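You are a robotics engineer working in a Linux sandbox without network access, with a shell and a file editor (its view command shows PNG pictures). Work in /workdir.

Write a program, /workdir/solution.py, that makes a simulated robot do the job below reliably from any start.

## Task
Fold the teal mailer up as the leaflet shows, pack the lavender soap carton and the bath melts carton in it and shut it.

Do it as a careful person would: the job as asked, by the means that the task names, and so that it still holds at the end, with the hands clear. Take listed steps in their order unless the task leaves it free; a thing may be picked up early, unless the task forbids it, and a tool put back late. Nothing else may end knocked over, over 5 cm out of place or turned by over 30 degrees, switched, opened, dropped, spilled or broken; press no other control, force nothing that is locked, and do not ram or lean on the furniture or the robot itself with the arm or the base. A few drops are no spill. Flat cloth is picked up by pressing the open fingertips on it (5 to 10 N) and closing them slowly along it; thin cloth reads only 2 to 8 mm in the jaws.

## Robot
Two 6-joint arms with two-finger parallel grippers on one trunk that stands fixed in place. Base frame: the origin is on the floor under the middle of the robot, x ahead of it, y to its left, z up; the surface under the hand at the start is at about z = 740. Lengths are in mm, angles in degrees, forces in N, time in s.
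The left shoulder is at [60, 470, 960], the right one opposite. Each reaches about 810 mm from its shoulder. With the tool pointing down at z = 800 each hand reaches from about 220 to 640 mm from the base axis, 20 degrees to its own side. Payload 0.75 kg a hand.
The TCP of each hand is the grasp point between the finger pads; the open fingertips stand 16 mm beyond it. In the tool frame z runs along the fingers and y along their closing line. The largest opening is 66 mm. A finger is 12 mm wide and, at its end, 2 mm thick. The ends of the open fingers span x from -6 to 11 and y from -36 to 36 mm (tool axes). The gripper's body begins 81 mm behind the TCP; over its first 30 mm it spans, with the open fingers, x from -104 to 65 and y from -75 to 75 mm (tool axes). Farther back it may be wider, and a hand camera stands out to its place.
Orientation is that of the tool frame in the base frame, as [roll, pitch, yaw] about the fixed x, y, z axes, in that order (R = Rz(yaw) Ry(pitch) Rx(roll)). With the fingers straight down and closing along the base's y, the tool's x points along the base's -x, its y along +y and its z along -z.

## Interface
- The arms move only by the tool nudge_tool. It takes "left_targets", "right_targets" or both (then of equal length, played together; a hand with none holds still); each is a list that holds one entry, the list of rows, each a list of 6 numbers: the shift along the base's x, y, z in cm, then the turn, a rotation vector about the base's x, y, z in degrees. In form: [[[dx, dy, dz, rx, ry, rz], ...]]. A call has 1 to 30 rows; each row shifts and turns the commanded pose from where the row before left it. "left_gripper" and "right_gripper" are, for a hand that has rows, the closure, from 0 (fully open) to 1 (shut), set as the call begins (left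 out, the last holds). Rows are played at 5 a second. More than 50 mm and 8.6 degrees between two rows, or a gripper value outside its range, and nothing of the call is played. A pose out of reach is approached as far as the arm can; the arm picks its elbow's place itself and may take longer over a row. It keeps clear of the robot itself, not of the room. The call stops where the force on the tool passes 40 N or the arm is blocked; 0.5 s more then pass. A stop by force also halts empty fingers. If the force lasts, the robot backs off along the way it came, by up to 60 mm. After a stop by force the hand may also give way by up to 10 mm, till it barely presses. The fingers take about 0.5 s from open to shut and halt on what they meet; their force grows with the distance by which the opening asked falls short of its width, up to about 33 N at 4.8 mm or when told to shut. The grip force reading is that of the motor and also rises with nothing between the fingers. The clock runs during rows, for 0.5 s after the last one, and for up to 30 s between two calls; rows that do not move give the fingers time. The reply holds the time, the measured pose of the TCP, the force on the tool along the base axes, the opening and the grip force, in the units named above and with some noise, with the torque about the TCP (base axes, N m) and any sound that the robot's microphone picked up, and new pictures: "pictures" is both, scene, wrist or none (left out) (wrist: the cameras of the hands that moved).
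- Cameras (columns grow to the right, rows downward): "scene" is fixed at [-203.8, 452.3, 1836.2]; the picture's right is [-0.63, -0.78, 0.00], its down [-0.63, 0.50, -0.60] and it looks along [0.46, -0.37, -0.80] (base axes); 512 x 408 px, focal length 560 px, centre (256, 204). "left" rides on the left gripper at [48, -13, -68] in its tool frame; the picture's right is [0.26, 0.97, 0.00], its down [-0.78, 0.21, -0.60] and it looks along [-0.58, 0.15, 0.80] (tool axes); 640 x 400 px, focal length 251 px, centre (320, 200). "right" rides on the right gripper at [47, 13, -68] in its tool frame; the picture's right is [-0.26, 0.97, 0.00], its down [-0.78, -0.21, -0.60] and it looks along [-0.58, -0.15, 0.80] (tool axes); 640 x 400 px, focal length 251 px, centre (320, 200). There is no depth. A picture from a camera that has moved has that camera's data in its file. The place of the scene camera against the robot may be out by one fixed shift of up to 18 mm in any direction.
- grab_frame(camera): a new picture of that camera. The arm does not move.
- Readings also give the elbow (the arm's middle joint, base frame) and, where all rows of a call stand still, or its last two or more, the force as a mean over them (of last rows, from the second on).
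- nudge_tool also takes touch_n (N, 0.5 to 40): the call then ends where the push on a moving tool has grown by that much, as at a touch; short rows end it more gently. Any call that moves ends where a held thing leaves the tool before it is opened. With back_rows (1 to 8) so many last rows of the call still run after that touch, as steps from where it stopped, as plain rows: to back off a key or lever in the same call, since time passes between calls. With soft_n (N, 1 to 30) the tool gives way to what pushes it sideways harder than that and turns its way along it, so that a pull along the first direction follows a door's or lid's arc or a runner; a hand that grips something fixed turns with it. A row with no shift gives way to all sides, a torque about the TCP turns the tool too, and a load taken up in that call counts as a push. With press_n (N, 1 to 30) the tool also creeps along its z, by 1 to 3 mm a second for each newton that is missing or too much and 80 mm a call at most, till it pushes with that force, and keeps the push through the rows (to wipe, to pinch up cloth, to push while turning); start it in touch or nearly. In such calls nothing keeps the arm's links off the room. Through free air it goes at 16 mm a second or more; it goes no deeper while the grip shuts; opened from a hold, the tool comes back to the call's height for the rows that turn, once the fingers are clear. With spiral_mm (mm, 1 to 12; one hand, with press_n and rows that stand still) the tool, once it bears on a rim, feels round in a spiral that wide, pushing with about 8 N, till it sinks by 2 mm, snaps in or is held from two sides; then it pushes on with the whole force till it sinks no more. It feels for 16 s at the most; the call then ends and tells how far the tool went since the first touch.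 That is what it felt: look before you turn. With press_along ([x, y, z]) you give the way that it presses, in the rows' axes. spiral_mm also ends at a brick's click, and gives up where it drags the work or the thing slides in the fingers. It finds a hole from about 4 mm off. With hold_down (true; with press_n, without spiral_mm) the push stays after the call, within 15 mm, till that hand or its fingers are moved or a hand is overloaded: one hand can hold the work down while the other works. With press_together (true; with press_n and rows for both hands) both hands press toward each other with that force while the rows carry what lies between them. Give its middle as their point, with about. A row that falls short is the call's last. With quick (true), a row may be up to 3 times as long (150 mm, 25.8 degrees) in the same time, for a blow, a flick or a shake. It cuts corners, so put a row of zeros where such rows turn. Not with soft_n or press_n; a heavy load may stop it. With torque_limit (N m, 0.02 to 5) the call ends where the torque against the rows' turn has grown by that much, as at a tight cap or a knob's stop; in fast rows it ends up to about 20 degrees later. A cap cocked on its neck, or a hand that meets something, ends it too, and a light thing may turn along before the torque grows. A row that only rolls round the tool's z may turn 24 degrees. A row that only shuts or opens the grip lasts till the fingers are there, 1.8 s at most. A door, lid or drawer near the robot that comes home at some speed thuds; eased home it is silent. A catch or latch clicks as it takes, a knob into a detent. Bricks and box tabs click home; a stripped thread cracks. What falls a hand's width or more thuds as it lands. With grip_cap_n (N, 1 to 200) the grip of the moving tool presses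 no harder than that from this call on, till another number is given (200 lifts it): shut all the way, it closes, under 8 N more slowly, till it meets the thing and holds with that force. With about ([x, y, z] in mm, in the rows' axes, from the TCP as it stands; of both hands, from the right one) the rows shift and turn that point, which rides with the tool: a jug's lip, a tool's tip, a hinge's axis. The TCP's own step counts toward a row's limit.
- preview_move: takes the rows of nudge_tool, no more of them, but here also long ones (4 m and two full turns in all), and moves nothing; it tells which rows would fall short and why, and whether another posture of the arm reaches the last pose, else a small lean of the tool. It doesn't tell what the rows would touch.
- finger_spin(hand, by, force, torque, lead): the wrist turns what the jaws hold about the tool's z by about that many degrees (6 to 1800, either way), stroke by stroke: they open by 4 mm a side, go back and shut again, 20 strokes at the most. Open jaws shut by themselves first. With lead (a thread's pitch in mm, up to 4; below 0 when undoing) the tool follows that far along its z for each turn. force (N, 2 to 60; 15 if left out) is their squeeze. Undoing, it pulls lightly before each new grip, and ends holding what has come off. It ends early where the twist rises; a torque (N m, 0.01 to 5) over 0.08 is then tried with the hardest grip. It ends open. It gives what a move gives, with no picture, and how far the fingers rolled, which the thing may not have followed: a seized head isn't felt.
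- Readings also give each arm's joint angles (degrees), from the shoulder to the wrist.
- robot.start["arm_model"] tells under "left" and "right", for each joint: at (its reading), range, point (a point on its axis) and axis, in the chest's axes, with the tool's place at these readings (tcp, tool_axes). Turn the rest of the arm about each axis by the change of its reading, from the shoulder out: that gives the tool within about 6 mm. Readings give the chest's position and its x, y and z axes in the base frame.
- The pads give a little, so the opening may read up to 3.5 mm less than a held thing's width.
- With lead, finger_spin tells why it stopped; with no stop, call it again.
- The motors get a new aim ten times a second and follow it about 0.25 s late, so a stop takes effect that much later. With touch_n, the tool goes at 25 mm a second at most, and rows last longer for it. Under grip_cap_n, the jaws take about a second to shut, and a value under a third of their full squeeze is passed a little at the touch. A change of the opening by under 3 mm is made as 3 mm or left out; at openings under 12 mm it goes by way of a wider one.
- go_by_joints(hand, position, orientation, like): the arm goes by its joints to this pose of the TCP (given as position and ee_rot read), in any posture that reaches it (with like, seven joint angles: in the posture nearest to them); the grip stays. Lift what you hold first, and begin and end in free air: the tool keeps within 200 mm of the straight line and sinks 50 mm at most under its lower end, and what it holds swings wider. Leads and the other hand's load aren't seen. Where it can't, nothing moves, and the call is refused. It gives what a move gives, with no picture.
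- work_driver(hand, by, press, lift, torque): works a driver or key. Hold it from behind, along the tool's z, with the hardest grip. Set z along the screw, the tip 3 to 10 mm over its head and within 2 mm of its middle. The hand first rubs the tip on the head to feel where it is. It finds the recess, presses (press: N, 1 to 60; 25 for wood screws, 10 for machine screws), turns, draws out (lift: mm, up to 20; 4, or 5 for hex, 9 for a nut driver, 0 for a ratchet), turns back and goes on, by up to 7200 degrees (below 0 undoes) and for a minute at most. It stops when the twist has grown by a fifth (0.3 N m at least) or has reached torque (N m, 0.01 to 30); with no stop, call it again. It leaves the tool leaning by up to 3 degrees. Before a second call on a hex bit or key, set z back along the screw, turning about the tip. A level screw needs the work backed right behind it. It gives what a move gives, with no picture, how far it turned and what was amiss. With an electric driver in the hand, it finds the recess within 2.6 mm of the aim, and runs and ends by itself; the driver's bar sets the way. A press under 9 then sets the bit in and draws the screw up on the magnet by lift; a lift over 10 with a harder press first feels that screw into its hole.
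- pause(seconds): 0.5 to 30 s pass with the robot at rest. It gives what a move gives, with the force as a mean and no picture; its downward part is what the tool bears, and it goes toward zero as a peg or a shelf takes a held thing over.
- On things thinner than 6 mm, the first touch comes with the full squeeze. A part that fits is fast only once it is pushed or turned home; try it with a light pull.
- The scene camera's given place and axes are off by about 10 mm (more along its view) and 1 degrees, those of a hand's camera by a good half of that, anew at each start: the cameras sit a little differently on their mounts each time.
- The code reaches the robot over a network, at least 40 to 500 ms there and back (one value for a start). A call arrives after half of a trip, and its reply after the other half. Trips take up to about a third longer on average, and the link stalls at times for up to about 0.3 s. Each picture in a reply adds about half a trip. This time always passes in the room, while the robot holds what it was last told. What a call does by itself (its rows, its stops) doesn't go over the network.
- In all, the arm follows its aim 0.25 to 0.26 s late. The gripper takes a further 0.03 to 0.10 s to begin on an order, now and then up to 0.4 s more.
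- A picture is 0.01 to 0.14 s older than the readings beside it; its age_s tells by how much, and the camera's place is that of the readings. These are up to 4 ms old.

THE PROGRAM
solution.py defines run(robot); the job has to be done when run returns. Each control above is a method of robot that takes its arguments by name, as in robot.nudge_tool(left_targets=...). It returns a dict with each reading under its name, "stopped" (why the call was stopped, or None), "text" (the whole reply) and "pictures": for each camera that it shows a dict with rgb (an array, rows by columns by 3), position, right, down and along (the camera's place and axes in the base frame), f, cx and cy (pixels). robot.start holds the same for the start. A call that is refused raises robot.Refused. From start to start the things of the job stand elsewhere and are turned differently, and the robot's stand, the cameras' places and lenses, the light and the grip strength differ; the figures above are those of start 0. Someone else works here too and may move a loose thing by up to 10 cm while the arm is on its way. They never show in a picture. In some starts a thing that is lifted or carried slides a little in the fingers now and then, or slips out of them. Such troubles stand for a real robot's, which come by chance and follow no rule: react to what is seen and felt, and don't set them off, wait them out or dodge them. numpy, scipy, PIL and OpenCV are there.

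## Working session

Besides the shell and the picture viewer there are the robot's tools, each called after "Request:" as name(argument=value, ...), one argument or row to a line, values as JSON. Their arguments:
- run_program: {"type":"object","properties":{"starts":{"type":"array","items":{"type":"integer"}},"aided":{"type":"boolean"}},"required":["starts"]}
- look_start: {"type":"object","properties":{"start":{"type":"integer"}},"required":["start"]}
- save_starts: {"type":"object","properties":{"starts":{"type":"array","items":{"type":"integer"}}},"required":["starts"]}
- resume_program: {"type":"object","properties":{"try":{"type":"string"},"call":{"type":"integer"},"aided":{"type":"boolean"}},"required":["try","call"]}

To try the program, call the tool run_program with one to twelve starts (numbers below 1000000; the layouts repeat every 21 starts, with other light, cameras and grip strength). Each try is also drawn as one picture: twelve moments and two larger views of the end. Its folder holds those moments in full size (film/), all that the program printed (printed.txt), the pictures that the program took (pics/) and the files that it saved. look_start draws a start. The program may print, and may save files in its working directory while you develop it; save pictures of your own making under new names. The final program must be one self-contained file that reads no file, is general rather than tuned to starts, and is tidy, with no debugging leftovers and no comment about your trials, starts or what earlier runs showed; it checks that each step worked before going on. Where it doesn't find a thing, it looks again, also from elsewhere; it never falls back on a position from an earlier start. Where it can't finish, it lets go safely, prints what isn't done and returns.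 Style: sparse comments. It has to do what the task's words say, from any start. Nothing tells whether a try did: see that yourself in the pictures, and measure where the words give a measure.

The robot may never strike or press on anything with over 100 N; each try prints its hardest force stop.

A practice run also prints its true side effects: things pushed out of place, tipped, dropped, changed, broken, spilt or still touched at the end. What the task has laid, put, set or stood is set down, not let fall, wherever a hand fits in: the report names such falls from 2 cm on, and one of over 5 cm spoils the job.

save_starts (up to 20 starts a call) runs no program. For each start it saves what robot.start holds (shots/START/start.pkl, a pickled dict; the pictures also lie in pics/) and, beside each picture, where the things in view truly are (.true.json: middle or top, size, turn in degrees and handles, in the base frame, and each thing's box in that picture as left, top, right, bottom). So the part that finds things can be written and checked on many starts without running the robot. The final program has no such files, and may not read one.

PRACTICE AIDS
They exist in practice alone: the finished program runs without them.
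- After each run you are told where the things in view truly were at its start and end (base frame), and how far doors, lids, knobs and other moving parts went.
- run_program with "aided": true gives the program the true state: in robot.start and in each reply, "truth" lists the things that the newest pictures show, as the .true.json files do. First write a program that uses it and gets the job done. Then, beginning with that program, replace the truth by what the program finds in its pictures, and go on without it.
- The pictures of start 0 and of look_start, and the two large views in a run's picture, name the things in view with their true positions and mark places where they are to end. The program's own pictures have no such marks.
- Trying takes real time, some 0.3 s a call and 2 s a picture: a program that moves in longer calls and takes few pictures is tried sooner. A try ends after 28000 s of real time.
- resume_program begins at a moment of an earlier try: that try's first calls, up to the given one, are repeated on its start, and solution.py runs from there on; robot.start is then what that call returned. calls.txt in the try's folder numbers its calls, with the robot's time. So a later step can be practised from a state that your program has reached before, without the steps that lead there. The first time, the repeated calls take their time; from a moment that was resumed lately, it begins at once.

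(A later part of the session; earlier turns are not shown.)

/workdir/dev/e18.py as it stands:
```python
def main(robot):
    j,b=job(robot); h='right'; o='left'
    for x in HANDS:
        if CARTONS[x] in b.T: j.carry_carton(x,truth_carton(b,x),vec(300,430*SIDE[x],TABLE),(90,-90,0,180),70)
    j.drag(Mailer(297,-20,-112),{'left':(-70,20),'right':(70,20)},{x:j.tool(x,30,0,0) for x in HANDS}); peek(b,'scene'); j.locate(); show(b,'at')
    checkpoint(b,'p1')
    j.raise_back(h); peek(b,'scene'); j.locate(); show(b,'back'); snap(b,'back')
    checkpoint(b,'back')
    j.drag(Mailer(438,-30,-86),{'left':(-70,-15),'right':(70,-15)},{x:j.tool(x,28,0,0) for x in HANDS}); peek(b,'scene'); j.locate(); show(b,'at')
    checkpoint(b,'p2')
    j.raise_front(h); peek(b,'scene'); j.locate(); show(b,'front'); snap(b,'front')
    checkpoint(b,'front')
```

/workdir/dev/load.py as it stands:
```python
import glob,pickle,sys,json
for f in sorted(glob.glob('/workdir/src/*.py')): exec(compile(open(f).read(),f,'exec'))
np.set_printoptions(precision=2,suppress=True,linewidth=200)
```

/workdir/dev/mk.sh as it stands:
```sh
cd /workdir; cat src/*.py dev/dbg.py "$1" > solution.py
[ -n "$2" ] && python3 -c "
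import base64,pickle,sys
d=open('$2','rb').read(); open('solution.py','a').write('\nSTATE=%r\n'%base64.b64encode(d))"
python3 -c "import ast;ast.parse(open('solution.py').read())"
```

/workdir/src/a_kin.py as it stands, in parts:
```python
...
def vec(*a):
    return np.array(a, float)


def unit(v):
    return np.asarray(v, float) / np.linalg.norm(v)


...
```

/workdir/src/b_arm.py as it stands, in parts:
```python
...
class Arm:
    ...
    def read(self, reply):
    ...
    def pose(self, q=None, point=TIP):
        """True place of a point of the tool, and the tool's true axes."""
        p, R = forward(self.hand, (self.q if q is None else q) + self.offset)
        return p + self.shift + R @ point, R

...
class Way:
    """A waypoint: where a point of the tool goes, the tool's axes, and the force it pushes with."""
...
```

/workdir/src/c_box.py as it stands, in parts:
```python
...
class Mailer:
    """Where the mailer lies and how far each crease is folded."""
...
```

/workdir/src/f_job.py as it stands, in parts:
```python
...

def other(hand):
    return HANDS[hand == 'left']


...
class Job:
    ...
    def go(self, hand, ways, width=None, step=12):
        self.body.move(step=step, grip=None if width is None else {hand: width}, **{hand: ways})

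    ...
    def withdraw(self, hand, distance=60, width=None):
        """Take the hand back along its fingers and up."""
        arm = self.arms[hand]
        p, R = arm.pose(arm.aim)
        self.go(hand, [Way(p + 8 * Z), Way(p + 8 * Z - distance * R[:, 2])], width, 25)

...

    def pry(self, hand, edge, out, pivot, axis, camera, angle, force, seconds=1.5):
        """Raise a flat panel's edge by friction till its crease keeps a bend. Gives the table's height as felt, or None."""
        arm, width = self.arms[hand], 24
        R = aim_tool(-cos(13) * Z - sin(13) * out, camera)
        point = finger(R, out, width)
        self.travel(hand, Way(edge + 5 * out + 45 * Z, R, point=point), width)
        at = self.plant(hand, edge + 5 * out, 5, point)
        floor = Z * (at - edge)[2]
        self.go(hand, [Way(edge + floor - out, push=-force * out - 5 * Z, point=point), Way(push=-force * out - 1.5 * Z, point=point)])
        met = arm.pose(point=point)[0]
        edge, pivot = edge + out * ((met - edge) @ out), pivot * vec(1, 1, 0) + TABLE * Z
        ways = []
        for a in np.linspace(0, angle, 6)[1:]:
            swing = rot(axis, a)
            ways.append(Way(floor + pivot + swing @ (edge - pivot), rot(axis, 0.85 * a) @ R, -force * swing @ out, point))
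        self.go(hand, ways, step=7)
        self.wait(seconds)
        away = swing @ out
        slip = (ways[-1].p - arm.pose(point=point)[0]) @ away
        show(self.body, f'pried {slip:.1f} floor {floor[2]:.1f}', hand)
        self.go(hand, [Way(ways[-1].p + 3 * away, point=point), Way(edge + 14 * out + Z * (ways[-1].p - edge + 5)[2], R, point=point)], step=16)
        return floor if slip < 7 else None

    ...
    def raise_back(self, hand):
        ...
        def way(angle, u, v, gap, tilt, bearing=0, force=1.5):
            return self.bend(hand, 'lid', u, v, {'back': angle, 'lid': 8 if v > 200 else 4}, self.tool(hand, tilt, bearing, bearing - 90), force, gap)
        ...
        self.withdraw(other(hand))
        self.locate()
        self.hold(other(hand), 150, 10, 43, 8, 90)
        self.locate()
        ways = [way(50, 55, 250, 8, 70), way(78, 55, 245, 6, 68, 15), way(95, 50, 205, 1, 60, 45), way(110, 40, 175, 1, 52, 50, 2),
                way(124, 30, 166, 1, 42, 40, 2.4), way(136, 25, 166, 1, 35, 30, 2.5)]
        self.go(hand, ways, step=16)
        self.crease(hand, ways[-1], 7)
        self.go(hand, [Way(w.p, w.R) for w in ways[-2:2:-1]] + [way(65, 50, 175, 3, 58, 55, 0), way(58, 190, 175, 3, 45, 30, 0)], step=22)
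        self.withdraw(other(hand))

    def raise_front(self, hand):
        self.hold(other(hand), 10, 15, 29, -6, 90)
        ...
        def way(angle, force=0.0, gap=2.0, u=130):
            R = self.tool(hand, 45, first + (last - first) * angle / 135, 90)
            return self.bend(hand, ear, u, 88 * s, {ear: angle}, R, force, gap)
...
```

View /workdir/tmp/m.png

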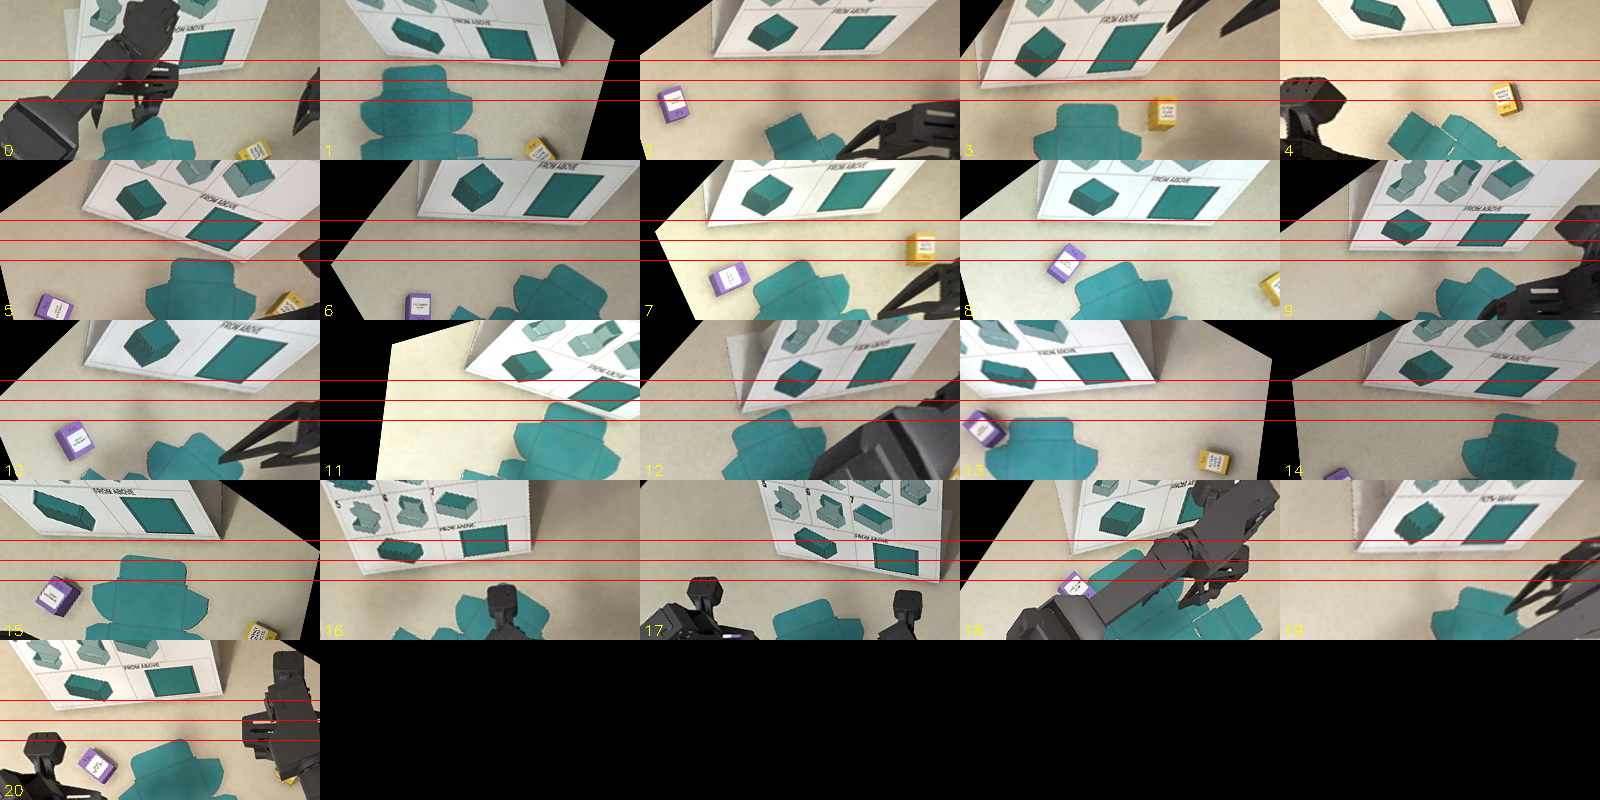

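```bash
cd /workdir && python3 - <<'E'
s=open('src/f_job.py').read()
old="""way(58, 190, 175, 3, 45, 30, 0)], step=22)
        self.withdraw(other(hand))
"""
assert old in s
s=s.replace(old,"""way(58, 190, 175, 3, 45, 30, 0)], step=22)
        self.slide(other(hand), vec(WORK.x - self.box.x, WORK.y - self.box.y, 0))
        self.withdraw(other(hand))
""")
s=s.replace("    def pry(",'''    def slide(self, hand, shift):
        """Take the mailer along under the fingertip that holds it."""
        arm = self.arms[hand]
        self.go(hand, Way(push=-9 * Z))
        self.go(hand, [Way(push=5 * unit(shift) - 9 * Z), Way(arm.pose(arm.aim)[0] + shift, push=5 * unit(shift) - 9 * Z), Way(push=-3 * Z)], step=16)

    def pry(''')
s=s.replace("def other(hand):","NEAR, WORK = Mailer(315, -25, -115), Mailer(435, -30, -90)\n\n\ndef other(hand):")
open('src/f_job.py','w').write(s)
E
sed -i 's/Mailer(297,-20,-112)/Mailer(312,-25,-119)/; s/Mailer(438,-30,-86)/Mailer(435,-30,-86)/; s/{.left.:(-70,20),.right.:(70,20)},{x:j.tool(x,30,0,0) for x in HANDS}/{"left":(-75,0),"right":(70,35)},{x:j.tool(x,25,15*-SIDE[x],15*-SIDE[x]) for x in HANDS}/' dev/e18.py; sh dev/mk.sh dev/e18.py && python3 dev/mock.py "stiff=1.2"
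```

```text
#14 24s dragged l:e-3,0,0 F-3,9,10 r:e5,-2,0 F8,3,10 | 314,-26 -109.7   
#17 27s at  | 314,-26 -109.8   
CHECKPOINT p1 17 27.3
#29 57s pried 18.9 floor 0.4 r:e-14,15,-3 F3,2,0 | 314,-26 -109.8  BW=5 L=-2 r_tipm~table:26 r_tipm~right wing:7
#31 64s low r:e0,0,0 F-3,-1,2 | 314,-26 -109.8  BW=5 
#32 69s 80 r:e3,-2,-2 F4,1,-2 | 314,-26 -109.9  BW=78 L=8 r_fingerm~tuck:3 r_tipm~tuck:2
#34 74s rel r:e0,0,0 F-3,-1,2 | 314,-26 -109.8  BW=34 r_tipm~tuck:2 r_fingerm~tuck:2
#42 99s crease 2.5 short -1.7 r:e-2,-1,-1 F3,1,1 | 312,-25 -110.4  BW=136 L=7 r_fingerp~tuck:2 r_tipp~tuck:2 r_tipm~tuck:2 r_tipp~lid:3 r_tipm~lid:3
#47 110s back  | 397,-5 -126.3  BW=79 r_tipp~lid:2 r_tipm~lid:2
CHECKPOINT back 47 109.9
#58 134s dragged l:e3,-2,0 F8,-1,5 r:e-1,-2,0 F-10,-1,11 | 434,-33 -93.8  BW=74 r_rail~right wing:1
#61 137s at  | 436,-33 -92.4  BW=79 r_rail~right wing:0
CHECKPOINT p2 61 137.3
#73 167s pried 2.2 floor 0.4 r:e-1,-1,-4 F-12,-4,2 | 440,-32 -91.6  BW=76 FW=9 l_cam~left wing:1 r_tipm~table:26 r_tipm~front:10 l_rail~r_cam:15
#77 177s low r:e0,0,0 F-1,-2,2 | 440,-32 -91.5  BW=76 FW=9 l_rail~r_cam:9 l_cam~left wing:1
#78 178s carry r:e-5,0,-1 F-5,-6,4 | 440,-32 -91.5  BW=76 FW=8 l_cam~left wing:0 r_tipp~front:2 r_tipm~front:2 r_tipp~table:2 r_tipm~table:2
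#79 179s carry r:e-11,1,-1 F-14,-5,1 | 440,-32 -91.5  BW=76 FW=18 l_cam~left wing:1 r_tipp~front:7 r_tipm~front:7
#80 180s carry r:e-6,3,6 F-11,-4,5 | 442,-31 -91.3  BW=76 FW=49 l_cam~left wing:1 r_tipp~front:10 r_tipm~front:9
#81 182s carry r:e-1,4,4 F-5,1,-3 | 442,-31 -91.3  BW=76 FW=73 r_tipp~front:7 r_tipm~front:6 l_cam~left wing:1
#82 183s carry r:e-2,5,3 F-7,0,4 | 442,-31 -91.2  BW=76 FW=94 r_tipp~front:4 r_tipm~front:4 l_cam~left wing:0
#83 184s carry r:e-1,6,4 F-5,-5,9 | 442,-31 -91.1  BW=76 FW=111 l_cam~left wing:1 r_tipp~front:4 r_tipm~front:4
#84 185s carry r:e-1,6,5 F-8,-1,7 | 442,-31 -91.0  BW=76 FW=124 LFE=-3 l_cam~left wing:1 r_tipp~front:5 r_tipm~front:5 l_rail~left front ear:8
#88 194s crease 11.0 short -2.2 r:e4,1,1 F-7,2,5 | 442,-32 -89.6  BW=74 FW=130 LFE=-6 l_rail~left front ear:10 r_tipp~front:5 r_tipm~front:5 l_cam~left wing:1
#91 201s front  | 441,-31 -90.3  BW=79 FW=76 l_rail~left front ear:3 l_cam~left wing:1 r_tipp~front:4 r_tipm~front:4
CHECKPOINT front 91 200.7
  {'left': array([  42.,   41.,   74.,   28.,   46., -155.]), 'right': array([ 69.,  23., 104., -39.,  49.,  96.])} real 55s
```

```bash
cd /workdir && ls && ls dev src && wc -l src/* dev/*.py && cat dev/mk.sh
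```

```text
dev
pics
runs
shots
solution.py
src
start0
tmp
dev:
dbg.py
e10.py
e11.py
e12.py
e13.py
e14.py
e15.py
e16.py
e17.py
e18.py
e19.py
e2.py
e20.py
e3.py
e4.py
e5.py
e6.py
e7.py
e8.py
e9.py
flatfit.py
kin.py
last.sh
lib0.py
load.py
mk.sh
mock.py
mont.py

src:
a_kin.py
b_arm.py
c_box.py
f_job.py
  110 src/a_kin.py
  168 src/b_arm.py
   73 src/c_box.py
  278 src/f_job.py
  100 dev/dbg.py
   17 dev/e10.py
   16 dev/e11.py
   23 dev/e12.py
   13 dev/e13.py
   24 dev/e14.py
   15 dev/e15.py
   19 dev/e16.py
   21 dev/e17.py
   12 dev/e18.py
    4 dev/e19.py
   20 dev/e2.py
   13 dev/e20.py
   25 dev/e3.py
   26 dev/e4.py
   31 dev/e5.py
   30 dev/e6.py
   37 dev/e7.py
   26 dev/e8.py
   15 dev/e9.py
   58 dev/flatfit.py
   28 dev/kin.py
   52 dev/lib0.py
    3 dev/load.py
  143 dev/mock.py
   13 dev/mont.py
 1413 total
cd /workdir; cat src/*.py dev/dbg.py "$1" > solution.py
[ -n "$2" ] && python3 -c "
import base64,pickle,sys
d=open('$2','rb').read(); open('solution.py','a').write('\nSTATE=%r\n'%base64.b64encode(d))"
python3 -c "import ast;ast.parse(open('solution.py').read())"
```

```bash
cd /workdir && cat src/a_kin.py src/b_arm.py src/c_box.py
```

```text
import cv2
import numpy as np
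from scipy.ndimage import map_coordinates
from scipy.spatial.transform import Rotation

HANDS = ('left', 'right')
SIDE = {'left': 1.0, 'right': -1.0}
X, Y, Z = np.eye(3)
TABLE = 740.0


class Failed(Exception):
    """A step cannot be done."""


def vec(*a):
    return np.array(a, float)


def unit(v):
    return np.asarray(v, float) / np.linalg.norm(v)


def exp_rot(w):
    a = np.sqrt(w[0] ** 2 + w[1] ** 2 + w[2] ** 2)
    if a < 1e-12:
        return np.eye(3)
    k = np.array([[0, -w[2], w[1]], [w[2], 0, -w[0]], [-w[1], w[0], 0]]) / a
    return np.eye(3) + np.sin(a) * k + (1 - np.cos(a)) * k @ k


def log_rot(R):
    w = vec(R[2, 1] - R[1, 2], R[0, 2] - R[2, 0], R[1, 0] - R[0, 1]) / 2
    s, c = np.sqrt(w @ w), (np.trace(R) - 1) / 2
    if c < -0.9:
        return Rotation.from_matrix(R).as_rotvec()
    return w * np.arctan2(s, c) / s if s > 1e-12 else w


def rot(axis, degrees):
    return exp_rot(unit(axis) * np.radians(degrees))


def cross(a, b):
    return a[..., [1, 2, 0]] * b[..., [2, 0, 1]] - a[..., [2, 0, 1]] * b[..., [1, 2, 0]]


def wrap(degrees):
    return (degrees + 180) % 360 - 180


# ---------------------------------------------------------------- arm model

Q_LOW = vec(-175, -104, 2, -175, -105, -175)
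Q_HIGH = vec(175, 70, 178, 175, 126, 175)
LINKS = np.array([[0, 0, 48.05], [59.55, 0, 300], [200, 0, 0], [100, 0, 0], [104.74, 0, 0], [95, 0, 0]])
FLANGE = np.array([[0, 0, 1], [0, 1, 0], [-1, 0, 0.0]])
MASSES = ((1, 0.8, (20, 0, 220)), (2, 0.79, (105, 0, 0)), (3, 0.32, (51, 0, 0)),
          (4, 0.41, (47, 0, 10)), (5, 0.75, (15, 0, 10)))
TIP = vec(4, 0, 16)


def chain(hand, q):
    """TCP, tool axes, and each joint's point, axis and link frame."""
    s = SIDE[hand]
    p, R = vec(60, 470 * s, 911.95), np.eye(3)
    points, axes, frames = [], [], []
    for k, sign, a, link in zip((2, 1, 1, 0, 1, 0), (-s, 1, 1, -s, 1, -s), np.radians(q - vec(0, 0, 90, 0, 0, 0)), LINKS):
        points.append(p)
        axes.append(R[:, k] * sign)
        i, j, M = (k + 1) % 3, (k + 2) % 3, np.eye(3)
        M[i, i] = M[j, j] = np.cos(a)
        M[j, i] = np.sin(sign * a)
        M[i, j] = -M[j, i]
        R = R @ M
        p = p + R @ link
        frames.append(R)
    return p, R @ FLANGE, np.array(points), np.array(axes), frames


def forward(hand, q):
    return chain(hand, q)[:2]


def jacobian(hand, q, point=(0, 0, 0)):
    p, R, points, axes, _ = chain(hand, q)
    return p, R, np.vstack([cross(axes, p + R @ point - points).T, axes.T])


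def inverse(hand, p, R, q, margin=0.0, steps=40):
    """Joint angles nearest to q that give the pose, and the error left (mm)."""
    weight = vec(1, 1, 1, 150, 150, 150)
    for _ in range(steps):
        p0, R0, J = jacobian(hand, q)
        e = np.r_[p - p0, log_rot(R @ R0.T)] * weight
        if np.abs(e).max() < 0.02:
            break
        J = J * weight[:, None]
        d = np.degrees(np.linalg.solve(J.T @ J + 20 * np.eye(6), J.T @ e))
        q = np.clip(q + d * min(1, 20 / np.abs(d).max()), Q_LOW + margin, Q_HIGH - margin)
    return q, np.abs(e).max()


def weight_torque(hand, q):
    _, _, points, axes, frames = chain(hand, q)
    torque = np.zeros(6)
    for j, mass, centre in MASSES:
        lever = points[j] + frames[j] @ centre - points[:j + 1]
        torque[:j + 1] += np.sum(axes[:j + 1] * cross(lever, -9.81e-3 * mass * Z), 1)
    return torque


# ---------------------------------------------------------------- motion

STIFFNESS = vec(1.38, 4.4, 5.1, 0.85, 1.3, 0.4)
SAG = vec(0, 0.11, 0.12, 0, 0.1, 0)
PLAY = vec(0.26, 0.15, 0.36, 0.11, 0.11, 0.28)
PLAY_LOADED = vec(0, 0.05, 0.03, 0, 0, 0)


class Arm:
    """One arm: its calibration, the pose that it is meant to have and the pose that it was told."""

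    def __init__(self, hand):
        self.hand, self.side = hand, SIDE[hand]
        self.offset, self.shift, self.mount = np.zeros(6), np.zeros(3), np.zeros(6)
        self.bias, self.slack, self.push = np.zeros(6), np.zeros(6), np.zeros(3)
        self.q = self.aim = self.told = None
        self.point = TIP

    def read(self, reply):
        h = self.hand
        q = np.delete(np.array(reply[h + '_joint angles'], float), 2)
        p, R = np.array(reply[h + '_position']), Rotation.from_euler('xyz', reply[h + '_ee_rot'], degrees=True).as_matrix()
        self.q = q + np.clip(inverse(h, p, R, q, steps=2)[0] - q, -0.07, 0.07)
        self.read_pose = p, R
        self.force = np.array(reply.get(h + '_mean force', reply[h + '_force']))
        self.width = reply[h + '_gripper_width']

    def pose(self, q=None, point=TIP):
        """True place of a point of the tool, and the tool's true axes."""
        p, R = forward(self.hand, (self.q if q is None else q) + self.offset)
        return p + self.shift + R @ point, R

    def solve(self, p, R, q, point=TIP, margin=2.0):
        q, error = inverse(self.hand, p - self.shift - R @ point, R, q + self.offset, margin)
        return q - self.offset, error

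    def posture(self, way):
        """Joint angles for a waypoint, with the wrist bent down."""
        best = None
        for roll in (0, 110, -110):
            q, error = self.solve(way.p, way.R, vec(45, 10, 100, 0, 60, roll), way.point)
            cost = 100 * error + 1000 * (q[4] < 8) + abs(q[3]) + abs(q[5]) / 2
            if error < 3 and (best is None or cost < best[0]):
                best = cost, q
        if best is None:
            raise Failed(f'the {self.hand} arm cannot reach {way.p.round()}')
        return best[1]

    def torque(self, q, push):
        return jacobian(self.hand, q, self.point)[2][:3].T @ push / 1000

    def command(self, q, push):
        """The pose to ask for so that the joints come to q, pushing with that force."""
        load, torque = weight_torque(self.hand, q), self.torque(q, push)
        q = q + self.bias - SAG * load + self.slack * (PLAY + PLAY_LOADED * np.abs(load - torque)) + torque / STIFFNESS
        return forward(self.hand, np.clip(q, Q_LOW + 0.5, Q_HIGH - 0.5))


class Way:
    """A waypoint: where a point of the tool goes, the tool's axes, and the force it pushes with."""

    def __init__(self, p=None, R=None, push=(0, 0, 0), point=TIP, q=None):
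        self.p, self.R, self.push, self.point, self.q = p, R, np.array(push, float), np.array(point, float), q


class Body:
    def __init__(self, robot):
        self.robot = robot
        self.arms = {h: Arm(h) for h in HANDS}
        self.pictures, self.heard = {}, []
        self.take(robot.start)
        for arm in self.arms.values():
            arm.aim, arm.told = arm.q, arm.read_pose

    def take(self, reply):
        self.reply = reply
        for arm in self.arms.values():
            arm.read(reply)
        return reply

    def sync(self, hand, q):
        """Go to these joint angles by an absolute order, so that the commanded pose is known."""
        arm = self.arms[hand]
        arm.slack, arm.push = np.sign(q - arm.q), np.zeros(3)
        p, R = arm.command(q, arm.push)
        self.take(self.robot.go_by_joints(hand=hand, position=p.tolist(), like=np.insert(q, 2, 0).tolist(),
                                          orientation=Rotation.from_matrix(R).as_euler('xyz', degrees=True).tolist()))
        arm.aim, arm.told = q, (p, R)

    def plan(self, paths, step, turn):
        """Joint angles and pushes, row by row, along each hand's waypoints."""
        rows = {h: [(self.arms[h].aim, self.arms[h].push)] for h in paths}
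        for i in range(max(map(len, paths.values()))):
            legs, n = {}, 1
            for h, path in paths.items():
                q0, push0 = rows[h][-1]
                way = path[i] if i < len(path) else Way(push=push0)
                p0, R0 = self.arms[h].pose(q0, way.point)
                p1, R1 = self.arms[h].pose(way.q, way.point) if way.q is not None else (way.p, way.R)
                d = np.zeros(3) if p1 is None else p1 - p0
                w = np.zeros(3) if R1 is None else log_rot(R1 @ R0.T)
                legs[h] = way, q0, push0, p0, R0, d, w
                n = max(n, np.linalg.norm(d) / step, np.degrees(np.linalg.norm(w)) / turn, np.linalg.norm(way.push - push0) / 3)
                if way.q is not None:
                    n = max(n, np.abs(way.q - q0).max() / turn, np.abs(way.q - q0)[:3].sum() * 9 / step)
            n = int(np.ceil(n - 1e-6))
            for h, (way, q0, push0, p0, R0, d, w) in legs.items():
                for t in np.arange(1, n + 1) / n:
                    last = rows[h][-1][0]
                    if way.q is not None:
                        q = q0 + (way.q - q0) * t
                    else:
                        q, error = self.arms[h].solve(p0 + d * t, exp_rot(w * t) @ R0, last, way.point)
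                        if error > 3 or q[4] < 6 or np.abs(q - last).max() > 25:
                            raise Failed(f'the {h} arm cannot reach {np.round(p0 + d * t)} ({error:.0f}, {q.round()})')
                    rows[h].append((q, push0 + (way.push - push0) * t))
        return rows

    def move(self, step=12, turn=5, grip=None, squeeze=200, **paths):
        """Play the waypoints of one hand or both together."""
        paths = {h: p if isinstance(p, list) else [p] for h, p in paths.items()}
        plan, rows, states = self.plan(paths, step, turn), {h: [] for h in paths}, []
        told = {h: self.arms[h].told for h in paths}
        for k in range(1, len(next(iter(plan.values())))):
            legs, n = {}, 1
            for h in paths:
                arm, (q, push) = self.arms[h], plan[h][k]
                arm.point = paths[h][-1].point
                strain = arm.torque(q, push - plan[h][k - 1][1]) / STIFFNESS
                arm.slack = np.clip(arm.slack + (q - plan[h][k - 1][0] + 0.3 * strain) / 0.12, -1, 1)
                p, R = arm.command(q, push)
                legs[h] = np.r_[(p - told[h][0]) / 10, np.degrees(log_rot(R @ told[h][1].T))]
                n = max(n, np.linalg.norm(legs[h][:3]) / 4.8, np.linalg.norm(legs[h][3:]) / 8.4)
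                told[h] = p, R
            n = int(np.ceil(n))
            for h in paths:
                rows[h] += [(legs[h] / n).tolist()] * n
            states += [k] * n
        for first in range(0, len(states), 30):
            order = {h + '_targets': [rows[h][first:first + 30]] for h in paths}
            order.update({h + '_gripper': float(np.clip(1 - w / 66, 0, 1)) for h, w in (grip or {}).items()})
            if grip:
                order['grip_cap_n'] = squeeze
            reply = self.take(self.robot.nudge_tool(**order))
            if reply['stopped']:
                for h in paths:
                    arm = self.arms[h]
                    arm.aim, arm.told, arm.push, arm.slack = arm.q, arm.read_pose, np.zeros(3), np.zeros(6)
                raise Failed(reply['stopped'])
        for h in paths:
            self.arms[h].told = told[h]
            self.arms[h].aim, self.arms[h].push = plan[h][-1]

    def settle(self, *hands, within=1.0, tries=3):
        """In free air: take out what the soft joints leave between aim and place."""
        for _ in range(tries):
            off = [h for h in hands if np.linalg.norm(self.arms[h].pose()[0] - self.arms[h].pose(self.arms[h].aim)[0]) > within]
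            if not off:
                return
            for h in off:
                arm = self.arms[h]
                error = arm.aim - arm.q
                turned = (error * arm.slack < 0) & (np.abs(error) > 0.08)
                arm.slack = np.where(turned, np.sign(error), arm.slack)
                arm.bias = np.clip(arm.bias + 0.8 * error, -2, 2)
            self.move(**{h: Way() for h in off})


# ---------------------------------------------------------------- the mailer
# Box frame: u to the right, v toward the lid, w up from the table. Outlines are those of the flat blank.

CARD = 2.8


def both(half):
    return half + [(-u, v) for u, v in half[::-1] if u]


def blank():
    """Each panel's parent, a point and the axis of its crease, and its outline."""
    panels = {
        'base': (None, (0, 0), X, both([(93.2, -56.3), (93.2, 56.3)])),
        'front': ('base', (0, -56.3), -X, both([(0, -109), (7.5, -112), (11, -119), (91, -119), (91, -56.3)])),
        'back': ('base', (0, 56.3), X, both([(91, 56.3), (91, 119.5)])),
        'lid': ('back', (0, 119.5), X, both([(82.2, 119.5), (82.2, 229.3)])),
        'tuck': ('lid', (0, 229.3), X, both([(77, 229.3), (76.5, 265), (75, 273), (71, 279), (65, 283.3), (57, 285)]))}
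    ear = [(90, 59.5), (139, 59.5), (142, 62.5), (142, 101.8), (118, 115.2), (90, 117.5)]
    wing = [(82.2, 122.5), (91, 124.2), (100, 128), (108, 133.5), (116, 141), (128, 156), (136, 170), (136, 203), (82.2, 223)]
    for hand in HANDS:
        s = -SIDE[hand]
        for name, parent, crease, outline in (
                ('outer', 'base', 93.2, [(93.2, -57.3), (156.3, -57.3), (156.3, 57.3), (93.2, 57.3)]),
                ('top', hand + ' outer', 156.3, [(156.3, -53.2), (163.2, -53.2), (163.2, 53.2), (156.3, 53.2)]),
                ('inner', hand + ' top', 163.2, [(163.2, -53), (225, -50), (225, 50), (163.2, 53)]),
                ('front ear', 'front', 90, [(u, -v) for u, v in ear[::-1]]),
                ('back ear', 'back', 90, ear),
                ('wing', 'lid', 82.2, wing)):
            panels[f'{hand} {name}'] = parent, (s * crease, 0), -s * Y, [(s * u, v) for u, v in outline[::int(s)]]
    return {n: (parent, vec(*at, CARD / 2), axis, np.array(outline, float)) for n, (parent, at, axis, outline) in panels.items()}


PANELS = blank()


class Mailer:
    """Where the mailer lies and how far each crease is folded."""

    def __init__(self, x, y, yaw, folds=()):
        self.x, self.y, self.yaw = x, y, yaw
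        self.folds = {**dict.fromkeys(PANELS, 0.0), **dict(folds)}
        self.R = rot(Z, yaw)
        self.U, self.V = self.R[:, 0], self.R[:, 1]

    def folded(self, folds):
        return Mailer(self.x, self.y, self.yaw, {**self.folds, **folds})

    def frame(self, panel):
        parent, at, axis, _ = PANELS[panel]
        if parent is None:
            return vec(self.x, self.y, TABLE), self.R
        p, R = self.frame(parent)
        turned = R @ rot(axis, self.folds[panel])
        return p + (R - turned) @ at, turned

    def at(self, u, v, w=0.0, panel='base'):
        p, R = self.frame(panel)
        return p + R @ vec(u, v, w)


def aim_tool(along, camera):
    """Tool axes with the fingers along that way and the camera's side as near as can be to the other."""
    z = unit(along)
    x = unit(camera - z * (z @ camera))
    return np.column_stack([x, cross(z, x), z])


def finger(R, toward, width):
    """Tip of the finger that stands on that side of the tool."""
    return TIP + Y * np.sign(R[:, 1] @ toward) * width / 2
```

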